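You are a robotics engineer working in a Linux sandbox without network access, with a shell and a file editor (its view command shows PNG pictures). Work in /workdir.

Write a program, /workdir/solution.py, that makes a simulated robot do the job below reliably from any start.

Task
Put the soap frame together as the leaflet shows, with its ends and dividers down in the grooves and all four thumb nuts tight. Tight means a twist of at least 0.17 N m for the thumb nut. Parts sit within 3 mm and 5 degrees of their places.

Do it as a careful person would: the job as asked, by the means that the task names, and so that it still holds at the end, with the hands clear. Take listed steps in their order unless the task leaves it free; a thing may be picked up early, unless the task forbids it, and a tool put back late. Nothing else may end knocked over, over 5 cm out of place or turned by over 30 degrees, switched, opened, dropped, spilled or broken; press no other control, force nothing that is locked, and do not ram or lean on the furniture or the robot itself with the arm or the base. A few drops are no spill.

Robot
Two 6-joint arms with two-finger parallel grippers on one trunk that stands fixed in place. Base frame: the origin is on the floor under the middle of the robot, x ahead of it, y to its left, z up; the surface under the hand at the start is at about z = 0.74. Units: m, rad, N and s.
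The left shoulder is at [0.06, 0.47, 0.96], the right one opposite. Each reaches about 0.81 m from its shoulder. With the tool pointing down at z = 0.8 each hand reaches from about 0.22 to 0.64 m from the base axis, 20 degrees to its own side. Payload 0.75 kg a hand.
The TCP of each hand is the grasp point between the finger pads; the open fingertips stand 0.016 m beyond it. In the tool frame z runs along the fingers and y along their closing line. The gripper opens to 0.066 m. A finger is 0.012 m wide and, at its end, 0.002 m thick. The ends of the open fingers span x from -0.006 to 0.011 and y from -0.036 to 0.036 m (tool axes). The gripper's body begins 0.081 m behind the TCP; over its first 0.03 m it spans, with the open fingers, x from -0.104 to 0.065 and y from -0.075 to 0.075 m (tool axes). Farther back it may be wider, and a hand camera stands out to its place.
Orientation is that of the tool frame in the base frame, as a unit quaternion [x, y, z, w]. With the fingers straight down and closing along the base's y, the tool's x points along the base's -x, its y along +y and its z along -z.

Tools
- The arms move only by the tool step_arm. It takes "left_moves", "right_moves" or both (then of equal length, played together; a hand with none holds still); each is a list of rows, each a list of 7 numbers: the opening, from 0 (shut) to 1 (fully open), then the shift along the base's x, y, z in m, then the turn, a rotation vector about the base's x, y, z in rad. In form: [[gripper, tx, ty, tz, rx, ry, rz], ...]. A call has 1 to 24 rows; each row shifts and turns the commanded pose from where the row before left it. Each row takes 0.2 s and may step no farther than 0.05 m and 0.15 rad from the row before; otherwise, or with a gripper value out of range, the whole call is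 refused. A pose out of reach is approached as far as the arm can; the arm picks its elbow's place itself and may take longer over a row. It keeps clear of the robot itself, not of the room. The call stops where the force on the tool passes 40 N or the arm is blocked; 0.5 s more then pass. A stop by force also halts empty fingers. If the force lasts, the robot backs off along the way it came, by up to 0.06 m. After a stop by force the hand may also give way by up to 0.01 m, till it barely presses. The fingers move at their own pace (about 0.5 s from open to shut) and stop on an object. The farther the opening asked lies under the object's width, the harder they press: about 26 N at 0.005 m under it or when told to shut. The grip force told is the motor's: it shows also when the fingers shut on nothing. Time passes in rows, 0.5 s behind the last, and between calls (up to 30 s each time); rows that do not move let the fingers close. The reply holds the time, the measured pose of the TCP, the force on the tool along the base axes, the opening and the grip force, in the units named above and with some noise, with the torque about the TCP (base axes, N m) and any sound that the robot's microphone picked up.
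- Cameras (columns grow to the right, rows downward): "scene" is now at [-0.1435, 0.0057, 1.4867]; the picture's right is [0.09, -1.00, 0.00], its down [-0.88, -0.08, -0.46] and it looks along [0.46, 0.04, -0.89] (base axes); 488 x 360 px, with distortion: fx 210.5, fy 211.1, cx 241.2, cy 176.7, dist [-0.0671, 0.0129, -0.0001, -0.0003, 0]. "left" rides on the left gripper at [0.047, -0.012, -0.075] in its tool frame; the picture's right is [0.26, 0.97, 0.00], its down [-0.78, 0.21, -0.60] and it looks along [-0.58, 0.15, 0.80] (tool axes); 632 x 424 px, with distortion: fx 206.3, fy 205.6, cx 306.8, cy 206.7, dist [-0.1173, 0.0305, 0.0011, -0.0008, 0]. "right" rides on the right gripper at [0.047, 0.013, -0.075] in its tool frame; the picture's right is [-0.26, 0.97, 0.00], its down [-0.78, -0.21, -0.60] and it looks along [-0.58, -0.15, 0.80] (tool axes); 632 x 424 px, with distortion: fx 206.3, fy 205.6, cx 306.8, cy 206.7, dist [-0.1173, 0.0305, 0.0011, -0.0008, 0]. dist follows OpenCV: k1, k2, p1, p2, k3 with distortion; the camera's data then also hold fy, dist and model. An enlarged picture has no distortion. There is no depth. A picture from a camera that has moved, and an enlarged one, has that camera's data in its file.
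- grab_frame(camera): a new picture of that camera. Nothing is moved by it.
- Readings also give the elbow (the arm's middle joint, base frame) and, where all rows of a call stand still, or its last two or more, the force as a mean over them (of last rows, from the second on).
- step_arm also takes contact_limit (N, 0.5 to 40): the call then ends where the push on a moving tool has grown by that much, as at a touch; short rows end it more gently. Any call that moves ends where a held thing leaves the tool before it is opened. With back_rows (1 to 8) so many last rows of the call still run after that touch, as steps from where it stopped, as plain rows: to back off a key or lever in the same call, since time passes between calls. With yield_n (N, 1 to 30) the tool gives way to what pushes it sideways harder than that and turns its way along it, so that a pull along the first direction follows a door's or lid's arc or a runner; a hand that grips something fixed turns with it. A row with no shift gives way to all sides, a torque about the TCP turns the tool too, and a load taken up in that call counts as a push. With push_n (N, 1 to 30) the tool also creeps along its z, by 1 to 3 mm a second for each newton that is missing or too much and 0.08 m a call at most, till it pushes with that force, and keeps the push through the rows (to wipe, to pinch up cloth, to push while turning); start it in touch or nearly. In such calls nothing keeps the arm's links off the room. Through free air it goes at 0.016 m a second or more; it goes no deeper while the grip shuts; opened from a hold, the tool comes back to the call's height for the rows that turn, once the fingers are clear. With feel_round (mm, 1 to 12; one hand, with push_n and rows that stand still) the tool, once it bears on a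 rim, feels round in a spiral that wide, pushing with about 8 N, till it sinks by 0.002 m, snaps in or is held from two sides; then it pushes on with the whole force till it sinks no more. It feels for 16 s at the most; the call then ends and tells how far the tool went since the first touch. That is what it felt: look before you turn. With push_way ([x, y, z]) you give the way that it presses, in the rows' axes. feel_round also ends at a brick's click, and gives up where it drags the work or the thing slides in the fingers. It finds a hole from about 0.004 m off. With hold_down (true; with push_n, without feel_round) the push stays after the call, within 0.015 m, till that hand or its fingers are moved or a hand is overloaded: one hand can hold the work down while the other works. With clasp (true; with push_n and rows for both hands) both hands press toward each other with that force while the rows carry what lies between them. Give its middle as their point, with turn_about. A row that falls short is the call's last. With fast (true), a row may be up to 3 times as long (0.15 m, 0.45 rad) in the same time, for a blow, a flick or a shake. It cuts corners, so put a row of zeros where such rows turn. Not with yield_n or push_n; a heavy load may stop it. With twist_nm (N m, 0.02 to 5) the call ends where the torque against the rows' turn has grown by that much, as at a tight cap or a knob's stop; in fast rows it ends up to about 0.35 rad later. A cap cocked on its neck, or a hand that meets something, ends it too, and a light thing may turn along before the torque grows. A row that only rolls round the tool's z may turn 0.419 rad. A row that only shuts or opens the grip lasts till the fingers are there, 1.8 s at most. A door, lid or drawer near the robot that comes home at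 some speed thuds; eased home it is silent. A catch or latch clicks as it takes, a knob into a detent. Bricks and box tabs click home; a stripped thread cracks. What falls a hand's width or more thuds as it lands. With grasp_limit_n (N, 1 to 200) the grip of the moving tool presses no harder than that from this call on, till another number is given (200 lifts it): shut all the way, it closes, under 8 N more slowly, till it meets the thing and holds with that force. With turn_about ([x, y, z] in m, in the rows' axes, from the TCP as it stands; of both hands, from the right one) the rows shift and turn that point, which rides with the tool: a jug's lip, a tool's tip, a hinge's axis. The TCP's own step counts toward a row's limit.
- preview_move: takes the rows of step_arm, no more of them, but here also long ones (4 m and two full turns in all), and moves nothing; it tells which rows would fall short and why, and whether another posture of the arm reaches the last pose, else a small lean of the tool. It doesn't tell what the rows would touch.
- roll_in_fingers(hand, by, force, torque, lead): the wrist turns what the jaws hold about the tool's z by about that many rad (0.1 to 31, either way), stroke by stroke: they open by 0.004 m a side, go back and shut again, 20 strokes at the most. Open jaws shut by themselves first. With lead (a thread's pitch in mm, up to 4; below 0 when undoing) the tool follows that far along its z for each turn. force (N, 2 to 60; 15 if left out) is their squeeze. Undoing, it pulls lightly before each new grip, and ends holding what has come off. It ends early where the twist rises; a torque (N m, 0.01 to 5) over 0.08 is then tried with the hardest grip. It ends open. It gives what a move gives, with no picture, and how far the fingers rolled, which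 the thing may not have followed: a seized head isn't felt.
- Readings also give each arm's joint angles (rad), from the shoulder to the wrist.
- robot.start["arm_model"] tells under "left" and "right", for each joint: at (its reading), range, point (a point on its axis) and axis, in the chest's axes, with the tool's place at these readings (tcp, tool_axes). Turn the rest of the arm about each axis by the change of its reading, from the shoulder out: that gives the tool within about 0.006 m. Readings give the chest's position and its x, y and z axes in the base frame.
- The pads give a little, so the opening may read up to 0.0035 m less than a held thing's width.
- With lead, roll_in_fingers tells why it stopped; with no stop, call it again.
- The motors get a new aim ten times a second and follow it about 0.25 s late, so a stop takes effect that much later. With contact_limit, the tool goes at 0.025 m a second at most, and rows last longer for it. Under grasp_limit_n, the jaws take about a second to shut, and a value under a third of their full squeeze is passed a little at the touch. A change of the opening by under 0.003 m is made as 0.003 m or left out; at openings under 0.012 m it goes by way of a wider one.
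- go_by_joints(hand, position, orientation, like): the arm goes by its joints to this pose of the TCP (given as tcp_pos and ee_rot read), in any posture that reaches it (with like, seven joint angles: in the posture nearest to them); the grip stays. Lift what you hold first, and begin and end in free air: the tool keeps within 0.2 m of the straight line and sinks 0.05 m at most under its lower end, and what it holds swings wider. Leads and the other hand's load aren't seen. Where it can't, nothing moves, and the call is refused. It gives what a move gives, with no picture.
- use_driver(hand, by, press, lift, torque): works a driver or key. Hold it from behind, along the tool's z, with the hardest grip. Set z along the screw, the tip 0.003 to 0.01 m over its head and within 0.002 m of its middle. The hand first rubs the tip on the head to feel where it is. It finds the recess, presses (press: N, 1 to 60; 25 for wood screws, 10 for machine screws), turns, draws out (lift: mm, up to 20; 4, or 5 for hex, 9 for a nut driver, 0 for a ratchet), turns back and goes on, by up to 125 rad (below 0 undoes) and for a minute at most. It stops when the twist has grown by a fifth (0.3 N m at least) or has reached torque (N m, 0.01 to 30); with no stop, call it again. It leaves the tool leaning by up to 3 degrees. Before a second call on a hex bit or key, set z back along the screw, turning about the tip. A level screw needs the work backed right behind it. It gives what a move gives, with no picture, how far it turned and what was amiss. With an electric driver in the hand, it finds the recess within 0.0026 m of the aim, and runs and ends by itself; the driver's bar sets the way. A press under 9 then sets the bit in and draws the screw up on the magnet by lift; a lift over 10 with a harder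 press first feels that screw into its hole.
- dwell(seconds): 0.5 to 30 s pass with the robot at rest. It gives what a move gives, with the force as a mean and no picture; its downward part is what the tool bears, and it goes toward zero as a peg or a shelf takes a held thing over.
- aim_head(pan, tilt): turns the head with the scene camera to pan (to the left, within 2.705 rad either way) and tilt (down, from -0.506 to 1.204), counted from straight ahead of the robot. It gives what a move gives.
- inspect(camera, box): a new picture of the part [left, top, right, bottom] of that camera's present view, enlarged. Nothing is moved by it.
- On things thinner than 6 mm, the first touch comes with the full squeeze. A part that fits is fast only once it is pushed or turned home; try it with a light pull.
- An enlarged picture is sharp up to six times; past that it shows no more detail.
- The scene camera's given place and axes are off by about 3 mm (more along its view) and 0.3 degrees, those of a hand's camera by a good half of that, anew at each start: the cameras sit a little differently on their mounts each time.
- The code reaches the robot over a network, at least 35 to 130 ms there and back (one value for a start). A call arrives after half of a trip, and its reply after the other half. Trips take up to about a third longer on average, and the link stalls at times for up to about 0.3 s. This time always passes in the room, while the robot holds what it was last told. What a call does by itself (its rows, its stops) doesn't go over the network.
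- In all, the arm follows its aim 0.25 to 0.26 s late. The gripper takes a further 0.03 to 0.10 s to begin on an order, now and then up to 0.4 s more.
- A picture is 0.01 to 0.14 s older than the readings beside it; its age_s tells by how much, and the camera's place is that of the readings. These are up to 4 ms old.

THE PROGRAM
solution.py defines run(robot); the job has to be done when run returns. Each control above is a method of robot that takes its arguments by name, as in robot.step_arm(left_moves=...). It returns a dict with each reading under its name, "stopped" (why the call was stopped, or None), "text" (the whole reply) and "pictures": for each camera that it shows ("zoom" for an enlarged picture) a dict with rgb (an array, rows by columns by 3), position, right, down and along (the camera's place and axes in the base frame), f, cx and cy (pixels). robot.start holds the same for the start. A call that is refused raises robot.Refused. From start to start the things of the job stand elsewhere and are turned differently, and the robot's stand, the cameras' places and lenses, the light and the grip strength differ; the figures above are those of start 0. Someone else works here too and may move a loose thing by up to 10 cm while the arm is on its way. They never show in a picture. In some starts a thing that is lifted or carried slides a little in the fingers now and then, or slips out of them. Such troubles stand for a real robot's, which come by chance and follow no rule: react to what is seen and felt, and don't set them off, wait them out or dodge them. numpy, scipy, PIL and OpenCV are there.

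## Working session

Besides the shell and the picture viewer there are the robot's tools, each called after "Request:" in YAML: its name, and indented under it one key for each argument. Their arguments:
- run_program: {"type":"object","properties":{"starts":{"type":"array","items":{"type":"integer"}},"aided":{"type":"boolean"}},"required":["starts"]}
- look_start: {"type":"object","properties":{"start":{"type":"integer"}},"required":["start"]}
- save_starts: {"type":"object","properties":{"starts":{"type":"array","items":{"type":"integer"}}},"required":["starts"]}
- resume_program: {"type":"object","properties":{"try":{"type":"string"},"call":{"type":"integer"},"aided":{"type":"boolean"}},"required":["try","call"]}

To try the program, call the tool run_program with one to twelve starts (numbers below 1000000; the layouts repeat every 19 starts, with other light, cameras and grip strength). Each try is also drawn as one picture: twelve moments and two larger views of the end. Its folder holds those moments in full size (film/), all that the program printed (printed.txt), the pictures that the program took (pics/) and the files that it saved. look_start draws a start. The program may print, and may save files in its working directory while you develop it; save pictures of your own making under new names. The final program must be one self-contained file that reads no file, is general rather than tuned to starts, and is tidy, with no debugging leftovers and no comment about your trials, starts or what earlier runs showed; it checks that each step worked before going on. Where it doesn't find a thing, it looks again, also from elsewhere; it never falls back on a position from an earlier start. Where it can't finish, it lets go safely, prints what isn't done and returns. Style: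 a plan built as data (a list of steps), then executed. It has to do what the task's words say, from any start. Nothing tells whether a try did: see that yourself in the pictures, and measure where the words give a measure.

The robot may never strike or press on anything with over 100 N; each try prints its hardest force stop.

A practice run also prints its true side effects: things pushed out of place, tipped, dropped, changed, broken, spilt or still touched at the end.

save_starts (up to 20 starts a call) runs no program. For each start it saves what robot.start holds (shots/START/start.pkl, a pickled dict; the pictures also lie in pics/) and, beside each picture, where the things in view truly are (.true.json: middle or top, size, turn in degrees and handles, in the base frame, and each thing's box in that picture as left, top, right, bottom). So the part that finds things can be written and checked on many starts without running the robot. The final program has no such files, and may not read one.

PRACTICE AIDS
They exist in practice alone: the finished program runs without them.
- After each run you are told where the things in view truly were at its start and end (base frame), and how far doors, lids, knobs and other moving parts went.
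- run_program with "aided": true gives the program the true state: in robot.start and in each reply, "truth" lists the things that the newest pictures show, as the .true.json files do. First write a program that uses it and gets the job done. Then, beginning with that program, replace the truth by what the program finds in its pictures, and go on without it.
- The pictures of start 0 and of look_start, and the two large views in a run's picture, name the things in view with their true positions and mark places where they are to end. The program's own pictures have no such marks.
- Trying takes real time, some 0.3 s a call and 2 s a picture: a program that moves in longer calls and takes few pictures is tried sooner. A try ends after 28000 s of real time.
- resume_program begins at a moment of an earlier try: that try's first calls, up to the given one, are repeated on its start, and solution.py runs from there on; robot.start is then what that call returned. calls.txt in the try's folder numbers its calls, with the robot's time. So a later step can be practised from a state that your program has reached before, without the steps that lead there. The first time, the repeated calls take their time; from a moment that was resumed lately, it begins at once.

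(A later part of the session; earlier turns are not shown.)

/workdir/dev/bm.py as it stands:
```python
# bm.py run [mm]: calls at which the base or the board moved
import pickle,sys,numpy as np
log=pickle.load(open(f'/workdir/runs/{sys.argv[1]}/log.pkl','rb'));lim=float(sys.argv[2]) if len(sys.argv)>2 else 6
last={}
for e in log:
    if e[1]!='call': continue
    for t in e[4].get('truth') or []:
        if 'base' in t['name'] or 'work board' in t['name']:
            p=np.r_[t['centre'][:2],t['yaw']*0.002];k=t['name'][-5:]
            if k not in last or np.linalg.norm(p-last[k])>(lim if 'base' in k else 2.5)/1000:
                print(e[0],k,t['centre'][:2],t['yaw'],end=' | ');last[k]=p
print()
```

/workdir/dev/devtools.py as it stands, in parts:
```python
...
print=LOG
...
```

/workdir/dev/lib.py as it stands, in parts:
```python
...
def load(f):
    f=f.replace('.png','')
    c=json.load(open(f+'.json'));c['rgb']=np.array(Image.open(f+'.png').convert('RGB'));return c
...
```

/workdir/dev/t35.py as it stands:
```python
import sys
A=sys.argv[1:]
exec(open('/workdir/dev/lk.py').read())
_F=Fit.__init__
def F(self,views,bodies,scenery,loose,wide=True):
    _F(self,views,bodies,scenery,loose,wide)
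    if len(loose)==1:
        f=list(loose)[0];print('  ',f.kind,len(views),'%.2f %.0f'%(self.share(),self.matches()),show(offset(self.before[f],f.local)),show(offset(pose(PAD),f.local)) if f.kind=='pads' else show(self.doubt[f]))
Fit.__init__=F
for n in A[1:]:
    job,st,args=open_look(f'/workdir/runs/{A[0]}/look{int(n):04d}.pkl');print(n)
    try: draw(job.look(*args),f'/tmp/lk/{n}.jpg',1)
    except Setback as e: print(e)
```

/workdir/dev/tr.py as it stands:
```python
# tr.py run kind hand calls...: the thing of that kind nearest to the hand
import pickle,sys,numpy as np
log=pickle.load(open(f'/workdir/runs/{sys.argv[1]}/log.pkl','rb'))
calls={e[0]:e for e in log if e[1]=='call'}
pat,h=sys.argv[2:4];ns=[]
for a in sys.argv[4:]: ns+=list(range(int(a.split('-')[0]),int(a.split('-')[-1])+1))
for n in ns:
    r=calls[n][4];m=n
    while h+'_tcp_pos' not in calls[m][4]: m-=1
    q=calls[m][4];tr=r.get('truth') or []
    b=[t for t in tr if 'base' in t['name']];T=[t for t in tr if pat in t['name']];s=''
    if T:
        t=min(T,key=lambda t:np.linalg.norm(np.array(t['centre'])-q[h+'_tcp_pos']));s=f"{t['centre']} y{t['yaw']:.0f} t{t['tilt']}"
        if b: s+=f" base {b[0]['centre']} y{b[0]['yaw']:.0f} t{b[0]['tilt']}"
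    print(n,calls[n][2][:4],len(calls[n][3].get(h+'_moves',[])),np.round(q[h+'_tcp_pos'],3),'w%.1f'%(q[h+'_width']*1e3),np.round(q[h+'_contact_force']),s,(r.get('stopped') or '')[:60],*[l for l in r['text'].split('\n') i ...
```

```bash
cd /workdir && grep -n "def slides" -A12 src/a_geom.py; grep -n "def sliding" -A6 src/a_geom.py; python3 dev/tr.py 022_start37 nut left 1209-1215 | cut -c1-230; dev/d.sh 022_start37 1196 1250 | grep -v look | cut -c1-120; python3 dev/bm.py 022_start34; OMP_NUM_THREADS=1 python3 dev/t35.py 022_start34 1049 | tr -s ' '| cut -c1-140
```

```text
101:def slides(shift, shift_pitch, degrees, degree_pitch):
102-    """A grid of steps on a level surface, the least first."""
103-    shifts = np.arange(-shift, shift + MM, shift_pitch)
104-    steps = itertools.product(shifts, shifts, [0], [0], [0], np.arange(-degrees, degrees + 1, degree_pitch) * DEG)
105-    return sorted(map(np.array, steps), key=lambda step: norm(step * (1, 1, 0, 0, 0, 0.15)))
106-
107-
96:def sliding(at, shift, turn):
97-    """The spread of a thing at this pose that can only slide and turn on a level surface."""
98-    return (spread([shift, shift, 0], [0, 0, turn]).reshape(2, 3) @ at[:3, :3] ** 2).ravel()
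99-
100-
101-def slides(shift, shift_pitch, degrees, degree_pitch):
102-    """A grid of steps on a level surface, the least first."""
1209 dwel 0 [0.515 0.146 0.853] w21.6 [ 3. -4.  6.] [0.516, 0.15, 0.837] y17 t0 base [0.394, 0.123, 0.795] y-147 t0 
1210 step 1 [0.514 0.146 0.853] w21.4 [ 8. -8.  7.] [0.516, 0.15, 0.837] y17 t0 base [0.394, 0.123, 0.795] y-147 t0 
1211 dwel 0 [0.514 0.146 0.853] w21.4 [ 8. -8.  7.] [0.516, 0.15, 0.837] y17 t0 base [0.394, 0.123, 0.795] y-147 t0 
1212 dwel 0 [0.511 0.14  0.853] w0.0 [ 4. -7.  4.] [0.517, 0.152, 0.837] y18 t0 base [0.395, 0.124, 0.795] y-146 t0 
1213 step 1 [0.511 0.14  0.853] w0.0 [-6.  3. -1.] [0.517, 0.152, 0.837] y18 t0 base [0.395, 0.124, 0.795] y-146 t0 stopped in row 1 (left hand): the held thing left the tool; 
1214 step 1 [0.511 0.14  0.853] w22.1 [-4.  5. -0.] [0.517, 0.152, 0.837] y18 t0 base [0.395, 0.124, 0.795] y-146 t0 
1215 step 4 [0.511 0.139 0.882] w22.1 [ 3. -3. -6.] [0.517, 0.152, 0.837] y18 t0 base [0.395, 0.124, 0.795] y-146 t0 
1197 q6 2.15 twist 0.27 T[0.516, 0.15, 0.837]18,0
1200 q6 2.08 twist 0.29 T[0.516, 0.15, 0.837]17,0
1203 q6 1.99 twist 0.06 T[0.516, 0.15, 0.837]17,0
1206 q6 1.92 twist 0.07 T[0.516, 0.15, 0.837]17,0
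1209 q6 1.86 twist 0.19 T[0.516, 0.15, 0.837]17,0
1212 q6 1.78 twist 0.14 T[0.517, 0.152, 0.837]18,0
1213 screw_down fourth nut: the left arm was stopped: stopped in row 1 (left hand): the held thing left the tool; the co
1225 survey lost [] leaflet [763.8 -37.4] -93
1238 settled in 6 [-0.9 0.4 0.3 -0.2 -0.2 -0.2] nut z 1.26 sh 0.80 T[0.517, 0.152, 0.837]18,0
1245 q6 2.10 twist 0.28 T[0.517, 0.152, 0.837]12,0
1248 q6 2.04 twist 0.37 T[0.517, 0.152, 0.837]12,0
1  base [0.525, 0.108] 88.0 | 1 board [0.429, 0.087] -90.0 | 159  base [0.461, 0.184] 70.0 | 160  base [0.45, 0.198] 67.0 | 1163  base [0.444, 0.198] 67.0 | 
 camera 1 1.00 6 [-1.9 0.3 0.6 -0. -0. -0. ] [0.3 0.4 0.8 0.1 0.1 0.1]
 camera 1 1.00 7 [-1.2 -2.6 -2.1 0. -0. 0. ] [0.3 0.4 0.9 0.1 0.1 0.1]
1049
 base 1 0.00 0 [0. 0. 0. 0. 0. 0.] [1.5 1.5 0. 0. 0. 0.4]
 base 1 0.00 0 [0. 0. 0. 0. 0. 0.] [3. 3. 0. 0. 0. 0.8]
 base 1 0.00 0 [0. 0. 0. 0. 0. 0.] [6. 6. 0. 0. 0. 1.6]
 hand 1 0.88 200 [ 1. 1.7 2.8 0.7 -0.4 -0.1] [0.3 0.2 0.2 0.1 0.2 0.1]
 base 3 0.59 70 [-0.5 -0.4 -0. -0. 0. 0. ] [0.3 0.5 0. 0. 0. 0.2]
 base 3 0.59 70 [-0.5 -0.5 -0. -0. 0. 0.1] [0.3 0.5 0. 0. 0. 0.2]
 base 3 0.59 70 [-0.5 -0.6 -0. -0. 0. 0.1] [0.3 0.6 0. 0. 0. 0.3]
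 nut 3 0.94 74 [-0.2 0.3 0.1 -0.1 0.1 -0. ] [0.2 0.2 0.1 0.8 0.6 0. ]
the base is no longer seen where it was
```

View /workdir/runs/022_start34/fit1049.jpg

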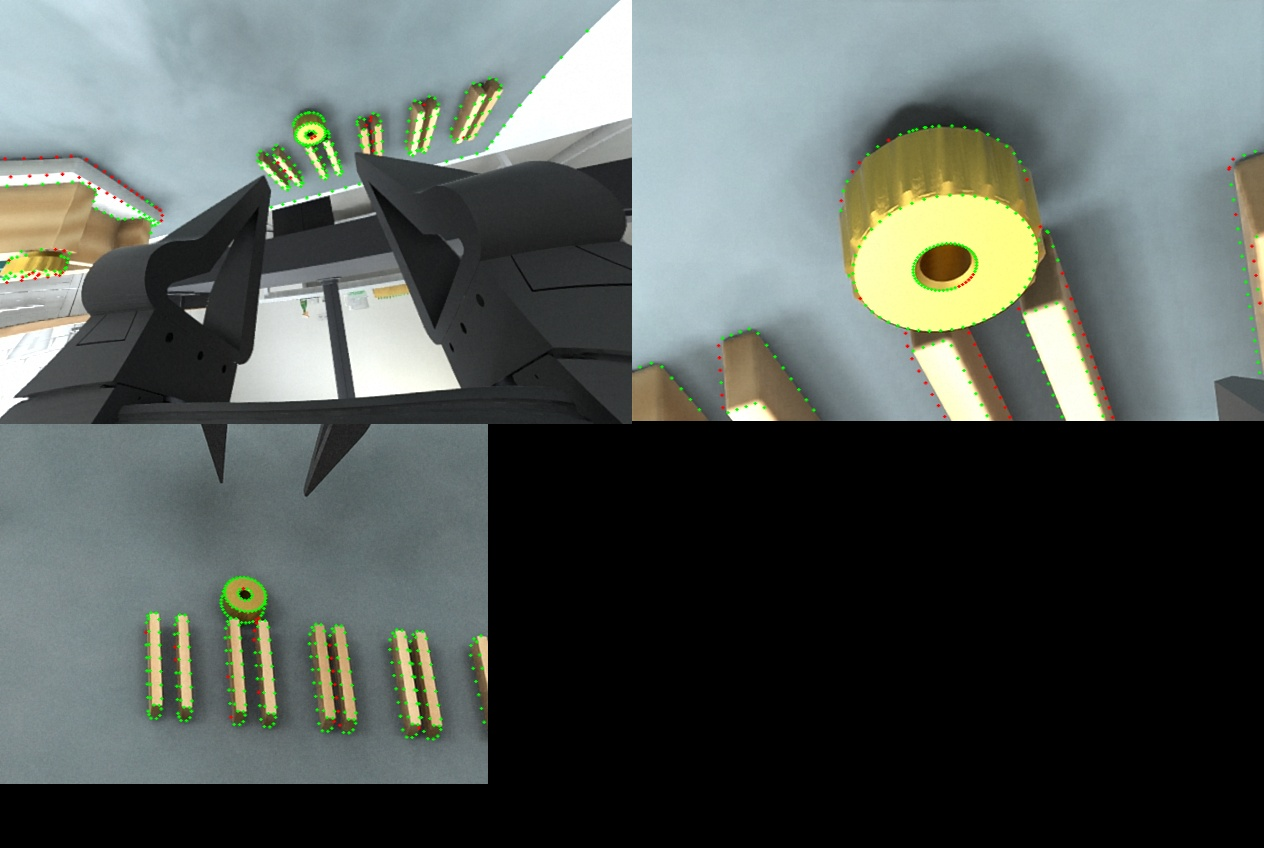

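```bash
cd /workdir && cat > dev/t39.py <<'EOF'
import pickle,sys,glob,numpy as np
from scipy.spatial.transform import Rotation as R
np.set_printoptions(precision=2,suppress=True,linewidth=200)
for d in sorted(sum((glob.glob(f'/workdir/runs/{a}*') for a in sys.argv[1:]),[])):
    log=[e for e in pickle.load(open(d+'/log.pkl','rb')) if e[1]=='call'];o=''
    for h in ('left','right'):
        F=[];B=[]
        for e in log:
            m=e[3].get(h+'_moves')
            if m and abs(np.array(m)[:,1:4]).max()<1e-6 and abs(np.array(m)[:,6].sum())>3:
                r=e[4];t=r[h+'_wrist_torque'];ax=-R.from_quat(r[h+'_ee_rot']).as_matrix()[:,2]@t
                (F if m[0][0]==0 else B).append((t[2],ax))
        if F: F=np.array(F);B=np.array(B);o+=f" {h[0]} fwd {np.median(F,0)} sd {F.std(0)} back {np.median(B,0)} sd {B.std(0)}"
    print(d[-11:],o)
EOF
python3 dev/t39.py 020 022
```

```text
/020_start1  l fwd [0.04 0.04] sd [0.06 0.06] back [0.01 0.  ] sd [0.04 0.04]
020_start10  l fwd [0.04 0.04] sd [0.05 0.05] back [-0.01 -0.01] sd [0.04 0.04]
020_start15 
/020_start5 
022_start21  l fwd [0.06 0.07] sd [0.05 0.05] back [0.02 0.02] sd [0.05 0.05]
022_start22  l fwd [0.03 0.02] sd [0.05 0.04] back [0.04 0.02] sd [0.04 0.04]
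022_start26  l fwd [0.02 0.01] sd [0.05 0.04] back [-0.01 -0.02] sd [0.05 0.04]
022_start27  l fwd [0. 0.] sd [0.05 0.05] back [0.01 0.01] sd [0.05 0.05]
022_start30  l fwd [0.01 0.01] sd [0.04 0.04] back [0.01 0.01] sd [0.04 0.05]
022_start32  l fwd [0.06 0.05] sd [0.03 0.03] back [0.03 0.03] sd [0.04 0.04]
022_start33 
022_start34  l fwd [0.01 0.02] sd [0.05 0.05] back [0.01 0.01] sd [0.03 0.03]
022_start35  l fwd [0.04 0.04] sd [0.04 0.04] back [-0.01  0.  ] sd [0.04 0.04]
022_start37  l fwd [0.05 0.05] sd [0.04 0.04] back [0.02 0.02] sd [0.05 0.04]
```

```bash
cd /workdir && cat > dev/rem.py <<'EOF'
import pickle,sys,glob,re,collections
for d in sorted(sum((glob.glob(f'/workdir/runs/{a}*') for a in sys.argv[1:]),[])):
    C=collections.defaultdict(list)
    for e in pickle.load(open(d+'/log.pkl','rb')):
        if e[1]=='call' and e[2] in('step_arm','go_by_joints','dwell'):
            for l in e[4]['text'].split('\n'):
                if not re.match(r'(left_|right_|time_s|chest|head|truth|$|\w+ joints allow)',l): C[re.sub(r'[-\d.]+','#',l)[:48]].append(e[0])
    print(d[-11:],*[f"{k} {v[:4]}{len(v)};" for k,v in C.items()])
EOF
python3 dev/rem.py 020 022 | cut -c1-520
```

```text
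/020_start1
020_start10
020_start15
/020_start5 left hand out of reach, approached as far as the [557]1;
022_start21
022_start22
022_start26
022_start27 stops so far: #, the hardest at # N [305, 306, 307, 308]615; stopped in row # (right hand): the force on the  [305]1;
022_start30 right hand out of reach, approached as far as th [680, 684, 696, 699]275;
022_start32
022_start33 right hand out of reach, approached as far as th [320, 321, 334]3;
022_start34 right hand out of reach, approached as far as th [305]1;
022_start35 right hand out of reach, approached as far as th [231, 353]2; stopped in row # (right hand): the held thing le [967]1;
022_start37 stopped in row # (left hand): the held thing lef [1213]1;
```

```bash
cd /workdir && wc -l src/*.py && cat src/i_bench.py src/j_fitter.py
```

```text
   107 src/a_geom.py
   279 src/b_kit.py
   222 src/c_vision.py
   104 src/d_find.py
   273 src/e_arm.py
    48 src/f_link.py
   149 src/g_scene.py
   294 src/h_routes.py
   218 src/i_bench.py
   168 src/j_fitter.py
    73 src/k_nuts.py
   154 src/y_plan.py
     7 src/z_run.py
  2096 total
# ---------------------------------------------------------------- looking and moving about

IN_FINGERS = spread([2.5, 0.6, 2.5], [0.8, 3, 0.8])
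PLAY = {"side": spread([0.6, 0.6, 0], [0, 0, 0.25]), "end": spread([0.8, 0.7, 0], [0.4, 0, 0.7]),
        "divider": spread([0.8, 0.7, 0], [0.7, 0, 0.7]), "nut": spread([0, 0, 4], 0)}
# The share of a part's edges that a good fit finds; a nut's knurl hides more of them.
CLEARLY = {"side": 0.8, "end": 0.8, "divider": 0.8, "nut": 0.62}
AMPLE = 0.025


def surroundings(part, margin=0.012):
    return carry(part.pose, part.shape.corners)[:, None] + margin * np.vstack([np.eye(3), -np.eye(3)])


class Bench:
    """The robot at its table: it looks around and gets its hands from place to place."""

    def __init__(self, robot):
        self.link = Link(robot)
        self.hands = self.link.hands
        self.head = Eye(self.link, "scene", Body("camera", camera_pose(robot.start["pictures"]["scene"])))
        self.scene = Scene([body for hand in self.hands for body in (hand, *hand.limbs)])
        for hand in self.hands:
            tips = Body("fingertips", parent=hand)
            fit = Fit([hand.eye.lens], [tips], [tips], {hand.eye.camera: spread(2.2, 0.1)})
            if fit.share() < 0.7:
                fit.undo()

    def fit(self, views, loose, bodies=None, least=0.6):
        """A fit that reaches out farther if it must; None, with nothing moved, if it fails."""
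        for reach in (1, 2, 4):
            fit = Fit(views, bodies or self.scene.things(), self.scene.scenery(), {b: reach * s for b, s in loose.items()})
            self.last_fit = fit  # DEV
            if fit.share() > least + 0.15 / reach and fit.matches() > 12:
                return fit
            fit.undo()
        return None

    def slips(self, hand, view, doubt):
        """Guesses at how a held part has shifted in the fingers, each with its doubt: not at all,
        swung about the pads, or so that it best explains the colours in the view."""
        part, last = hand.held, hand.pads.local
        yield last, doubt
        yield from ((last @ pose(rotation=rot(Y * swing * DEG)), 2) for swing in sorted(range(-72, 73, 12), key=abs))
        yield last, 5
        grid = itertools.product(np.arange(-40, 41, 4) * MM, [0], np.arange(-24, 41, 4) * MM, range(-96, 97, 6))
        poses = last @ np.array([pose(shift, rot(Y * swing * DEG)) for *shift, swing in grid])
        scores = agreement([Sighting(view, self.scene.scenery(part))], part.shape, hand.pose @ poses @ part.local)
        yield from ((poses[i], 1.5) for i in np.argsort(-scores)[:8] if part.kind != "nut")

    def find_in_fingers(self, hand, views, doubt):
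        """Fits what the hand holds, and tells whether it is there."""
        pads, last, best = hand.pads, hand.pads.local, Verdict(0, 0, None)
        for pads.local, reach in self.slips(hand, views[-1], doubt):
            fit = Fit(views, [hand.held], self.scene.scenery(), {pads: IN_FINGERS * (reach, 1, reach, 1, reach, 1)})
            self.last_fit = fit  # DEV
            verdict = Verdict(fit.share() ** 3 * fit.matches(), fit.share(), pads.local)
            if verdict.merit > 1.3 * best.merit:
                best = verdict
            if best.share > CLEARLY[hand.held.kind]:
                break
        seen = best.share > CLEARLY[hand.held.kind] - 0.2
        pads.local = best.pose if seen else last
        return seen

    def look(self, hand, views=(), doubt=1.0, loose=None):
        """Finds where the hand, what it holds, the frame and the `loose` things truly are."""
        scene, views, loose = self.scene, [hand.eye.wide(), *views], dict(loose or {})
        holds = {holder: holder.pads.local for holder in self.hands if holder.held}
        from_head = [view for view in views if view.camera is self.head.camera]
        self.fit(from_head, {scene.base: loose.get(scene.base, sliding(scene.base.pose, 1.5, 0.4))}, scene.with_riders(scene.base))
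        self.fit(views[:1], {hand: doubt * spread(3, 1.2)}, scene.things(*self.hands), least=0.45)
        if scene.base not in loose:
            self.fit(views, {scene.base: sliding(scene.base.pose, 1, 0.4)}, scene.with_riders(scene.base))
        for frame, amount in loose.items():
            riders = [b for b in scene.things() if b.rides_on(frame)]
            if not self.fit(views, {frame: amount}, riders, least=0.5):
                draw(self.last_fit, f"bad{self.link.n}.jpg")  # DEV
                if frame in scene.parts:
                    scene.lose(frame)
                    scene.search(views)
                raise Setback(f"the {riders[0].kind} is not seen where it was thought to be")
        if hand.held and not self.find_in_fingers(hand, views, doubt):
            draw(self.last_fit, f"bad{self.link.n}.jpg")  # DEV
            raise Setback(f"the {hand.held.kind} is not seen in the {hand.name} fingers")
        settled = {scene.base: sliding(scene.base.pose, 0.5, 0.2), hand: spread(1.5, 0.5)}
        settled.update({part: PLAY[part.kind] for part in scene.things() if part.home is not None})
        settled.update({holder.pads: IN_FINGERS / 2 for holder in holds})
        settled.update({frame: amount / 2 for frame, amount in loose.items()})
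        fit = Fit(views, scene.things(), scene.scenery(), settled, wide=False)
        self.dev_look(hand, fit, loose)  # DEV
        for body in scene.things():
            if body.parent is None and fit.count(body) > 30 and fit.share(body) < 0.3:
                raise Setback(f"the {body.kind} is no longer seen where it was")
        if fit.share() < 0.55:
            raise Setback(f"the {hand.name} camera shows other things than expected")
        hand.learn_error()
        for holder, before in holds.items():
            if (abs(offset(before, holder.pads.local)) > spread(9, 10)).any():
                raise Setback(f"the {holder.held.kind} has slipped in the {holder.name} fingers")
        return fit

    def close_up(self, hand, part):
        """Enlarged views of a part from the hand and from the head."""
        return [hand.eye.zoom(surroundings(part)), self.head.zoom(surroundings(part))]

    def raised(self, hand, tool, height, inward=0.0):
        """The tool pose lifted to this height at least, and drawn in as far as the arm needs."""
        toward = unit((hand.chain.shoulder - tool[:3, 3]) * (1, 1, 0))
        for pull in np.arange(inward, 0.2, 0.01):
            lifted = shifted(tool, Z * max(height - tool[2, 3], 0) + toward * pull)
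            if hand.reaches(lifted):
                return lifted
        return shifted(tool, Z * max(height - tool[2, 3], 0))

    def travel(self, hand, goal):
        """Swings the hand to the goal, by way of higher and nearer poses if things are in the way."""
        obstacles, ways = self.scene.scenery(hand, *hand.limbs), []

        def room_at(tool):
            room = clearance(hand.shape, tool, obstacles)
            return clearance(hand.held.shape, tool @ inv(hand.grasp), obstacles, room) if hand.held else room

        def leeway(tool):
            """The room at a pose on the way; near a cramped end, as much as there is there will do."""
            room = room_at(tool)
            due = min(least + 0.25 * max(norm(tool[:3, 3] - end[:3, 3]) - 0.04, 0) for end, least in ends)
            return AMPLE if room >= min(due, AMPLE) else room

        ends = [(end, room_at(end) - 0.3 * abs(room_at(end))) for end in (hand.pose, hand.pose_at(hand.joints_at(goal)))]
        for height, inward in ((0, 0), (0.95, 0), (1.02, 0), (0.97, 0.1), (1.08, 0.1)):
            stops = [self.raised(hand, at, height, inward) for at in (hand.pose, goal) if at[2, 3] < height or inward]
            legs = []
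            for stop in (*stops, goal):
                legs.append(hand.swing(legs[-1][-1] if legs else hand.q, stop))
            ways.append((min(leeway(hand.pose_at(q)) for leg in legs for q in leg), legs))
            if ways[-1][0] >= AMPLE:
                break
        room, legs = max(ways, key=lambda way: way[0])
        if room < 0.004:
            raise Setback(f"the {hand.name} hand has no free way")
        for leg in legs:
            hand.follow(leg)

    def park(self, *hands):
        for hand in hands:
            if norm(hand.place - hand.rest[:3, 3]) > 0.05:
                self.travel(hand, hand.rest)

    def make_way(self, hand):
        self.park(*(other for other in self.hands if other is not hand))

    def rise(self, hand, height):
        """Goes straight up, slowly at first."""
        hand.move(shifted(hand.pose, Z * 0.028), pace=0.008, free=False)
        hand.move(self.raised(hand, hand.pose, hand.place[2] + height - 0.028))

    def let_go(self, hand, onto=None):
        opening = opening_for(hand.held.kind, hand.grasp)
        hand.relax()
        hand.drop(onto)
        hand.grip(opening)

    def table_views(self):
        """Enlarged views from the head that cover what the arms can reach."""
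        tile = np.array(list(itertools.product((-0.14, 0.14), (-0.2, 0.2), [BOARD_Z])))
        return [self.head.zoom(tile + (x, y, 0)) for x in (0.3, 0.58) for y in (0.52, 0.13, -0.26)]

    def survey(self):
        """Gets the arms out of sight and finds everything on the table."""
        scene = self.scene
        self.park(*self.hands)
        for hand in self.hands:
            hand.restate()
        views = self.table_views()
        first = scene.board in scene.lost
        if first:
            scene.find_furniture(views)
        if scene.leaflet in scene.lost:
            behind = itertools.product((-0.36, 0.36), (0.2, 0.38), (0, 0.25))
            scene.find_leaflet([self.head.zoom(carry(scene.board.pose, list(behind)))])
        scene.update(views)
        if first:
            loose = {b: sliding(b.pose, 4, 1) for b in scene.things() if b.parent is None}
            Fit(views, scene.things(), scene.scenery(), {**loose, self.head.camera: spread(3, 0.3)}, wide=False)
            self.find_hands()
        self.dev_survey(views)  # DEV

    def hover(self, hand, point):
        """Brings the hand upright to the point, or as near as it reaches."""
        self.make_way(hand)
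        self.travel(hand, self.raised(hand, upright_over(hand, point), 0))

    def examine(self, hand):
        """Shows the head camera the face of what the hand holds."""
        self.hover(hand, (0.34, 0.1 * hand.side, 0.98))
        with contextlib.suppress(Setback):
            self.look(hand, [self.head.zoom(surroundings(hand.held, 0.045))], 2)

    def search_by_hand(self):
        """Looks for what is lost from over the table, where less is hidden than from the head."""
        for hand, (x, y) in itertools.product(self.hands, ((0.46, 0.15), (0.27, 0.2), (0.42, 0.45))):
            if self.scene.lost - {self.scene.leaflet}:
                self.hover(hand, (x, y * hand.side, 0.96))
                with contextlib.suppress(Setback):
                    self.look(hand, (), 2)
                self.scene.search([hand.eye.wide()])

    def find_hands(self):
        """Takes a first measure of each arm's error from the picture that it took at the start."""
        for hand in self.hands:
            hand.take_reading(self.link.robot.start)
            if self.fit([hand.eye.lens], {hand: spread(6, 3)}, least=0.45):
                hand.learn_error()
            print(hand.name, "error", show(hand.error), round(self.last_fit.share(), 2))  # DEV
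        self.link.call("dwell", seconds=0.5)


# ---------------------------------------------------------------- putting parts in their seats

# How well a part is lined up before it is lowered, in the base's axes.
AIM = {"side": spread([0.3, 0.3, 1.5], [0.5, 0.5, 0.15]), "end": spread([0.3, 0.3, 1.5], [0.7, 0.7, 0.4]),
       "divider": spread([0.3, 0.3, 1.5], [0.7, 0.7, 0.4]), "nut": spread([0.35, 0.35, 1.5], [1.2, 1.2, 6])}
# How far a part that has entered its seat can be from where it should end.
RELEASED = {"side": spread([0.6, 0.6, 2], [0.3, 0.7, 0.25]), "end": spread([0.8, 0.4, 2], [0.1, 1, 0.4]),
            "divider": spread([0.8, 0.4, 2], [0.1, 1, 0.4]), "nut": spread([0.8, 0.8, 2], [1, 1, 0])}
HOVER = 0.004


class Fitter(Bench):
    """The handling of parts; Router chooses among these actions."""

    def shut(self, hand, kind, grasp):
        hand.grip(0)
        hand.send([hand.aim])
        if not -0.0036 < hand.width - span(kind, grasp) < 0.004 or hand.width < 0.0012:
            width = hand.width
            hand.grip(opening_for(kind, grasp))
            raise Setback(f"the {hand.name} fingers shut to {width / MM:.1f} mm, which does not fit the {kind}")

    def seize(self, hand, part, grasp):
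        """Closes in on a part, looking twice on the way, and shuts the fingers on it."""
        self.make_way(hand)
        hand.opening = opening_for(part.kind, grasp)
        for back in (0.08, 0.035):
            self.travel(hand, self.raised(hand, part.pose @ grasp @ pose(-Z * back), 0))
            if part.home is not None:
                self.look(hand, (), back / 0.06)
            elif part.kind != "nut" and abs(part.pose[2, :3]).max() > 0.9999:
                self.look(hand, (), back / 0.06, {part: sliding(part.pose, 2, 1)})
            else:
                amount = spread(2.5, [4, 4, 4 * (part.kind != "nut")])
                self.look(hand, self.close_up(hand, part), back / 0.06, {part: amount})
        hand.move(part.pose @ grasp, pace=0.008)
        hand.settle(part.pose @ grasp, spread([0.9, 0.9, 1.2], 1), PAD, tries=4)
        self.shut(hand, part.kind, grasp)

    def pick(self, hand, part, turn, grasp):
        part.attach(None)
        part.pose = part.pose @ turn
        self.seize(hand, part, grasp)
        hand.take(part)
        self.rise(hand, 0.1)

    def slide_base(self, hand, side, grasp, goal):
        """Draws the frame over the board by one of its sides."""
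        base = self.scene.base
        self.seize(hand, side, grasp)
        held = inv(hand.pose) @ base.pose
        hand.move(goal @ inv(held), pace=0.005, free=False)
        hand.move(shifted(hand.pose, -0.003 * (goal @ side.home)[:3, 1]), free=False)
        hand.relax()
        base.pose = level((*(hand.pose @ held)[:2, 3], BOARD_Z), yaw_of(hand.pose @ held))
        hand.grip(opening_for("side", grasp))
        self.rise(hand, 0.06)
        self.look(hand, self.close_up(hand, base), 1, {base: sliding(base.pose, 5, 3)})
        print(self.link.n, " slid, off by", show(offset(goal, base.pose)))  # DEV

    def hand_over(self, giver, taker, grasp, at):
        part = giver.held
        self.make_way(giver)
        self.travel(giver, at @ giver.grasp)
        self.look(giver, [self.head.zoom(carry(part.pose, part.shape.corners))])
        taker.opening = opening_for(part.kind, grasp)
        for back in (0.07, 0.03):
            self.travel(taker, part.pose @ grasp @ pose(-Z * back))
            self.look(taker, (), back / 0.06, {giver: spread(1.5, 0.4), giver.pads: IN_FINGERS / 3})
        taker.move(part.pose @ grasp, pace=0.008)
        taker.settle(part.pose @ grasp, spread(1, 1), PAD, tries=4)
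        self.shut(taker, part.kind, grasp)
        self.let_go(giver)
        taker.take(part)
        giver.move(giver.pose @ pose(-Z * 0.06))

    def set_down(self, hand, at):
        part = hand.held
        self.make_way(hand)
        self.travel(hand, shifted(at @ hand.grasp, Z * 0.03))
        self.look(hand, self.close_up(hand, part))
        hand.move(shifted(at @ hand.grasp, Z * 0.006), pace=0.008)
        hand.sink(part.place[2] - at[2, 3] + MM, inv(hand.grasp)[:3, 3])
        self.let_go(hand)
        part.pose = level((*part.place[:2], BOARD_Z), yaw_of(part.pose))
        hand.move(self.raised(hand, hand.pose @ pose(-Z * 0.05), 0), pace=0.012)

    def aim_over(self, hand, seat, turn, height):
        return seat.pose @ pose(Z * height) @ turn @ hand.grasp

    def look_at_seat(self, hand, seat, doubt):
        self.look(hand, self.close_up(hand, hand.held), doubt)
        if seat.kind in GROOVES:
            seat.follow([b for b in self.scene.with_riders(self.scene.base) if b.kind == "side"])

    def insert(self, hand, seat, turn):
        part = hand.held
        self.make_way(hand)
        self.travel(hand, self.aim_over(hand, seat, turn, seat.gates[0] + 0.025))
        self.look_at_seat(hand, seat, 1)
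        for gate in seat.gates:
            self.pass_gate(hand, seat, turn, gate)
        if part.kind != "nut":
            self.lower(hand, seat, turn)
        self.let_go(hand)
        self.rise(hand, 0.05)
        part.pose = seat.landing @ turn
        if not self.confirm(hand, seat, part, (0, 0.04, -0.04)):
            raise Setback(f"the {part.kind} is not down in its seat")

    def confirm(self, hand, seat, part, viewpoints):
        """Looks whether the part is down in the seat: from where the hand is (0), or from so far along the frame."""
        start = part.pose
        for along in viewpoints:
            if along:
                self.hover(hand, seat.place + self.scene.base.pose[:3, 0] * along + Z * (part.shape.high[2] + 0.06))
            part.pose = start
            self.look(hand, self.close_up(hand, part), 1 if along else 0.6, {part: RELEASED[part.kind]})
            print(self.link.n, " left at", show(offset(seat.pose @ seat.nearest_turn(part), part.pose)))  # DEV
            if seat.bears(part):
                seat.accept(part)
                return True
        return False

    def pass_gate(self, hand, seat, turn, gate):
        """Lines the part up just over a gate and sinks it past; where it catches, tries again."""
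        part = hand.held
        for attempt in range(8):
            hand.move(self.aim_over(hand, seat, turn, gate + HOVER), pace=0.008, free=gate == seat.gates[0])
            self.look_at_seat(hand, seat, 0.4)
            probe, foot = pose(rng.normal(size=3) * (1, 1, 0) * 0.1 * MM * attempt), inv(hand.grasp)[:3, 3]
            n = self.link.n  # DEV
            hand.settle(self.aim_over(hand, seat, probe @ turn, gate), AIM[part.kind], foot, hover=HOVER)
            before = show(offset(seat.pose @ turn, part.pose))  # DEV
            hand.sink(seat.heights(part).mean() - gate + 0.005, foot)
            print(self.link.n, " settled in", self.link.n - n - 1, before, "sunk", show(offset(seat.pose @ turn, part.pose)))  # DEV
            if seat.heights(part).mean() < gate - 0.002:
                self.look_at_seat(hand, seat, 0.6)
                print(self.link.n, " seen", show(offset(seat.pose @ turn, part.pose)))  # DEV
                if seat.heights(part).max() < gate - 0.0018 and seat.lines_up(part):
                    return
            print(self.link.n, " CAUGHT")  # DEV
            hand.sink(seat.heights(part).min() - gate - HOVER, foot)
        raise Setback(f"the {part.kind} does not enter its seat")

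    def lower(self, hand, seat, turn):
        """Slides a part down to the base.  A side is left at the outer end of its play, which
        makes room for the plates."""
        part, stalls = hand.held, 0
        while (height := seat.heights(part).mean()) > 0.0012:
            if stalls > 2:
                raise Setback(f"the {part.kind} sticks on its way down")
            outward = pose(-Y * 0.7 * MM * (part.kind == "side" and height < 0.03))
            aim = self.aim_over(hand, seat, outward @ turn, max(height - 0.016, 0.003) if height > 0.007 else -0.0015)
            hand.move(aim, pace=0.006, free=False)
            print(self.link.n, "  down", show(offset(seat.pose @ turn, part.pose)))  # DEV
            if seat.heights(part).mean() > max(height - 0.008, 0.7 * height) or not seat.lines_up(part):
                stalls += 1
                hand.relax()
                self.look_at_seat(hand, seat, 0.6)

    def carry_out(self, choice):
        if choice.cost == np.inf:
            raise Setback("the arms find no way to do it")
        self.dev_action(choice)  # DEV
        getattr(self, choice.action)(*choice.arguments)
```

```bash
cd /workdir && cat src/k_nuts.py src/y_plan.py src/z_run.py src/f_link.py
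```

```text
# ---------------------------------------------------------------- turning nuts

TURNING_OPENING, WRIST_SWING = 0.046, 2.7
# Readings of the twist in N m, which include about 0.04 of the wrist's own friction.
SEATING, TIGHT, FIRM = 0.14, 0.24, 0.30
NUT_OFFSET, BEARING_DOWN = 0.001, 0.002


class Tightener(Fitter):
    """Runs nuts down their studs, stroke by stroke of the wrist."""

    def wound_back(self, hand, seat, lift=0.0):
        """The tool pose over the nut from which the wrist has its whole stroke before it."""
        height = NUT_GRIP + lift + np.clip(seat.heights(seat.part)[0] - 0.002, 0, THREAD_START)
        tool = upright_over(hand, seat.place + Z * height)
        return tool @ level((0, 0, 0), hand.joints_at(tool)[5] - WRIST_SWING) @ pose(-X * NUT_OFFSET)

    def stroke(self, hand, free_turn):
        """Turns the nut, after `free_turn` by feel, till the twist is firm, the fingers slip or
        the wrist runs out; gives the highest twist."""
        if free_turn > 0:
            hand.roll(min(free_turn, hand.q[5] + WRIST_SWING))
        best, barren = 0, 0
        while best < FIRM and barren < 4 and hand.q[5] > -WRIST_SWING + 0.05:
            hand.roll(0.07 if best > SEATING else min(0.25, hand.q[5] + WRIST_SWING))
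            twist = hand.mean_twist() if max(hand.twist, best) > SEATING else hand.twist
            barren = barren + 1 if twist < best + 0.01 and best > SEATING else 0
            best = max(best, twist)
            if best > SEATING: print(self.link.n, "   q6 %.2f twist %.2f" % (hand.q[5], twist), self.dev_truth("nut"))  # DEV
        return best

    def tighten(self, seat):
        nut, base = seat.part, self.scene.base
        able = [hand for hand in self.hands if can_turn_nut(hand, seat.place, self.scene.obstacles(base), 0.008)]
        if not able:
            raise Setback("no hand has room to turn this nut")
        hand = max(able, key=lambda h: h.chain.spare(upright_over(h, seat.place)))
        self.make_way(hand)
        hand.opening = TURNING_OPENING
        self.travel(hand, self.raised(hand, self.wound_back(hand, seat, 0.035), 0))
        self.look(hand, self.close_up(hand, nut))
        hand.move(self.wound_back(hand, seat), pace=0.008)
        for count in range(14):
            frame_view = [self.head.zoom(surroundings(base))] if count % 2 else []
            fit = self.look(hand, [hand.eye.zoom(surroundings(nut)), *frame_view], 0.5)
            if fit.share(nut) < 0.4:
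                self.scene.lose(nut)
                raise Setback("the nut is no longer seen on its stud")
            if not can_turn_nut(hand, seat.place, self.scene.obstacles(base), 0.005):
                raise Setback("the frame has crept out of reach")
            height = seat.heights(nut)[0]
            n = self.link.n  # DEV
            hand.settle(self.wound_back(hand, seat), spread([0.5, 0.5, 1], [0.8, 0.8, 6]), Z * PAD[2], tries=6)
            print(self.link.n, " settled in", self.link.n - n, show(offset(self.wound_back(hand, seat), hand.pose)), "nut z %.2f sh %.2f" % (1000 * height, fit.share(nut)), self.dev_truth("nut"))  # DEV
            self.shut(hand, "nut", pose(rotation=DOWN))
            hold = inv(hand.pose) @ nut.pose
            hand.sink(BEARING_DOWN)
            twist = self.stroke(hand, (height - 0.0012) / PITCH * 2 * np.pi)
            if (hand.pose @ hold)[2, 3] > nut.place[2] + 0.003 and height > THREAD_START - 0.002:
                seat.vacate()
                nut.pose = hand.pose @ hold
                hand.take(nut)
                raise Setback("the nut has ridden up instead of taking the thread")
            hand.relax()
            hand.grip(TURNING_OPENING)
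            if twist > TIGHT and height < 0.0025:
                seat.tight = True
                self.rise(hand, 0.05)
                return self.look(hand, [hand.eye.zoom(surroundings(nut)), self.head.zoom(surroundings(base))])
            hand.roll(hand.q[5] - WRIST_SWING)
        raise Setback("the nut does not come tight")


# ---------------------------------------------------------------- the job

class Job(Tightener):
    """The steps of the plan.  Each does only what is still due, so it can be taken again."""

    def find_kit(self):
        self.survey()
        self.look_for_lost()

    def look_for_lost(self):
        self.search_by_hand()
        if self.scene.base in self.scene.lost:
            raise Setback("the base is not to be seen")

    def bring_within_reach(self, seats=None, spare=0.022, wanted=()):
        """Unless the hands can turn the nuts at these seats, slides the frame to where they can,
        and if possible all nuts still due."""
        due = [seat for seat in self.scene.seats.values() if seat.kind == "nut" and not seat.tight]
        seats = due if seats is None else seats
        for _ in range(4):
            siting = Siting(self.hands, self.scene, wanted)
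            if siting.serves(self.scene.base.pose, seats, spare):
                return
            choice = siting.next_action(due, spare + 0.015)
            if choice is NO_WAY:
                choice = siting.next_action(seats, spare + 0.005)
            if choice is NO_WAY:
                return
            self.carry_out(choice)

    def make_room(self, seat, part, turn, grasp):
        """Slides the frame out of the way of a hand that is to pick up a part."""
        self.bring_within_reach([], wanted=[open_gripper(part.kind, part.pose @ turn, grasp)])
        if not any(other.held for other in self.hands):
            self.carry_out(Router(self.hands, self.scene, seat).fetching([part]))

    def move_aside(self, nut, reserved):
        pick = cheapest(Router(self.hands, self.scene, self.scene.seats["first nut"]).picks([nut]))
        self.carry_out(pick)
        self.carry_out(free_place(pick.arguments[0], self.scene, reserved))

    def place(self, name):
        scene, seat = self.scene, self.scene.seats[name]
        if not seat.part:
            self.look_for_lost()
        for part in scene.loose(seat.kind):
            if not seat.part and seat.lines_up(part):
                hand = min(self.hands, key=lambda h: (bool(h.held), norm(seat.place - h.chain.shoulder)))
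                self.confirm(hand, seat, part, (0.04, -0.04))
        for _ in range(8):
            if seat.part:
                return
            choice = Router(self.hands, scene, seat).next_action()
            if choice.cost == np.inf:
                self.bring_within_reach(spare=0.04)
                break
            self.carry_out(choice)
        raise Setback(f"no {seat.kind} is found that an arm can bring to its seat")

    def screw_down(self, name):
        seat = self.scene.seats[name]
        if not seat.tight:
            self.place(name)
            self.bring_within_reach([seat], 0.012)
            self.tighten(seat)

    def undone(self):
        return [f"the {name} is not {'tight' if seat.part else 'in its seat'}" for name, seat in self.scene.seats.items()
                if not (seat.tight if seat.kind == "nut" else seat.part)]

    def free_hands(self):
        """Notes what has slipped out of the fingers, lets go of the frame and backs off."""
        for hand in self.hands:
            if hand.held and hand.width < max(span(hand.held.kind, hand.grasp) - 0.004, 0.0012):
                self.scene.lose(hand.held)
                hand.drop()
            if not hand.held and hand.opening == 0:
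                hand.grip(min(hand.width + 0.022, FULL_OPENING))
        for hand in sorted(self.hands, key=lambda h: bool(h.held)):
            if norm(self.hands[0].place - self.hands[1].place) < 0.15:
                hand.move(self.raised(hand, hand.pose @ pose(-Z * 0.06), 0))
            elif hand.place[2] < 0.93:
                self.rise(hand, 0.09)

    def put_down_all(self):
        for hand in self.hands:
            if hand.held:
                self.carry_out(free_place(hand, self.scene))

    def recover(self, afresh):
        """Finds out anew where everything is; `afresh` also gives up the present grasp."""
        self.free_hands()
        self.survey()
        for hand in self.hands:
            if hand.held:
                self.examine(hand)
        if afresh:
            self.put_down_all()

    def stand_clear(self):
        self.free_hands()
        self.put_down_all()
        self.park(*self.hands)


SEATS = {
    "first side": ("side", 0, -STUD_Y, 0),
    "second side": ("side", 0, STUD_Y, 180),
    "first end": ("end", GROOVES["end"][0], 0, 90),
    "second end": ("end", GROOVES["end"][1], 0, 90),
    "first divider": ("divider", GROOVES["divider"][0], 0, 90),
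    "second divider": ("divider", GROOVES["divider"][1], 0, 90),
    "third divider": ("divider", GROOVES["divider"][2], 0, 90),
    "first nut": ("nut", -STUD_X, -STUD_Y, 0),
    "second nut": ("nut", STUD_X, STUD_Y, 0),
    "third nut": ("nut", -STUD_X, STUD_Y, 0),
    "fourth nut": ("nut", STUD_X, -STUD_Y, 0),
}
PLAN = [
    (Job.find_kit,),
    (Job.place, "first side"),
    (Job.place, "second side"),
    (Job.bring_within_reach,),
    (Job.place, "first end"),
    (Job.place, "second end"),
    (Job.place, "first divider"),
    (Job.place, "second divider"),
    (Job.place, "third divider"),
    (Job.place, "first nut"),
    (Job.screw_down, "first nut"),
    (Job.place, "second nut"),
    (Job.screw_down, "second nut"),
    (Job.place, "third nut"),
    (Job.screw_down, "third nut"),
    (Job.place, "fourth nut"),
    (Job.screw_down, "fourth nut"),
    (Job.survey,),
]


def attempt(job, step, tries=10):
    action, *arguments = step
    for count in range(tries):
        try:
            if count:
                job.recover(afresh=count % 4 == 0)
            action(job, *arguments)
            return True
        except Setback as setback:
            print(job.link.n, end=" ")  # DEV
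            print(f"{action.__name__} {' '.join(arguments)}: {setback}")
    return False


def run(robot):
    job = Job(robot)
    for _ in range(2):
        if not all(attempt(job, step) for step in PLAN) or not job.undone():
            break
    attempt(job, (Job.stand_clear,), tries=3)
    print("Not done: " + "; ".join(job.undone()) if job.undone() else "The soap frame is together and its nuts are tight.")
class Setback(Exception):
    """A step did not go as it should."""


class Link:
    """The robot's calls, with both hands kept up to date from the replies."""

    def __init__(self, robot):
        self.robot = robot
        self.log = []  # DEV
        self.n = 0  # DEV
        self.hands = [Hand(self, name) for name in ("left", "right")]

    def note(self, *what):  # DEV
        self.log.append((self.n, *[np.copy(w) if isinstance(w, np.ndarray) else w for w in what]))  # DEV

    def call(self, name, **arguments):
        reply = getattr(self.robot, name)(**arguments)
        self.n += 1  # DEV
        self.last = reply  # DEV
        self.note("call", name, arguments, {k: v for k, v in reply.items() if k != "pictures"})  # DEV
        if "left_tcp_pos" in reply:
            self.reading = {k: v for k, v in reply.items() if k != "pictures"}  # DEV
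            for hand in self.hands:
                hand.take_reading(reply)
        return reply


class Eye:
    """One of the cameras."""

    def __init__(self, link, name, camera):
        self.link, self.name, self.camera = link, name, camera
        self.lens = View(link.robot.start["pictures"][name], camera)

    def wide(self):
        return View(self.link.call("grab_frame", camera=self.name)["pictures"][self.name], self.camera)

    def zoom(self, points, most=6.5):
        """An enlarged view that holds the points."""
        size = self.lens.size
        pixels = np.clip(self.lens.project(np.reshape(points, (-1, 3))), 0, size)
        half = size / 2 * np.clip(1.1 * (np.ptp(pixels, axis=0) / size).max(), 1 / most, 0.6)
        middle = np.clip((pixels.min(0) + pixels.max(0)) / 2, half, size - half)
        box = [int(round(v)) for v in (*(middle - half), *(middle + half))]
        return View(self.link.call("inspect", camera=self.name, box=box)["pictures"]["zoom"], self.camera)
```

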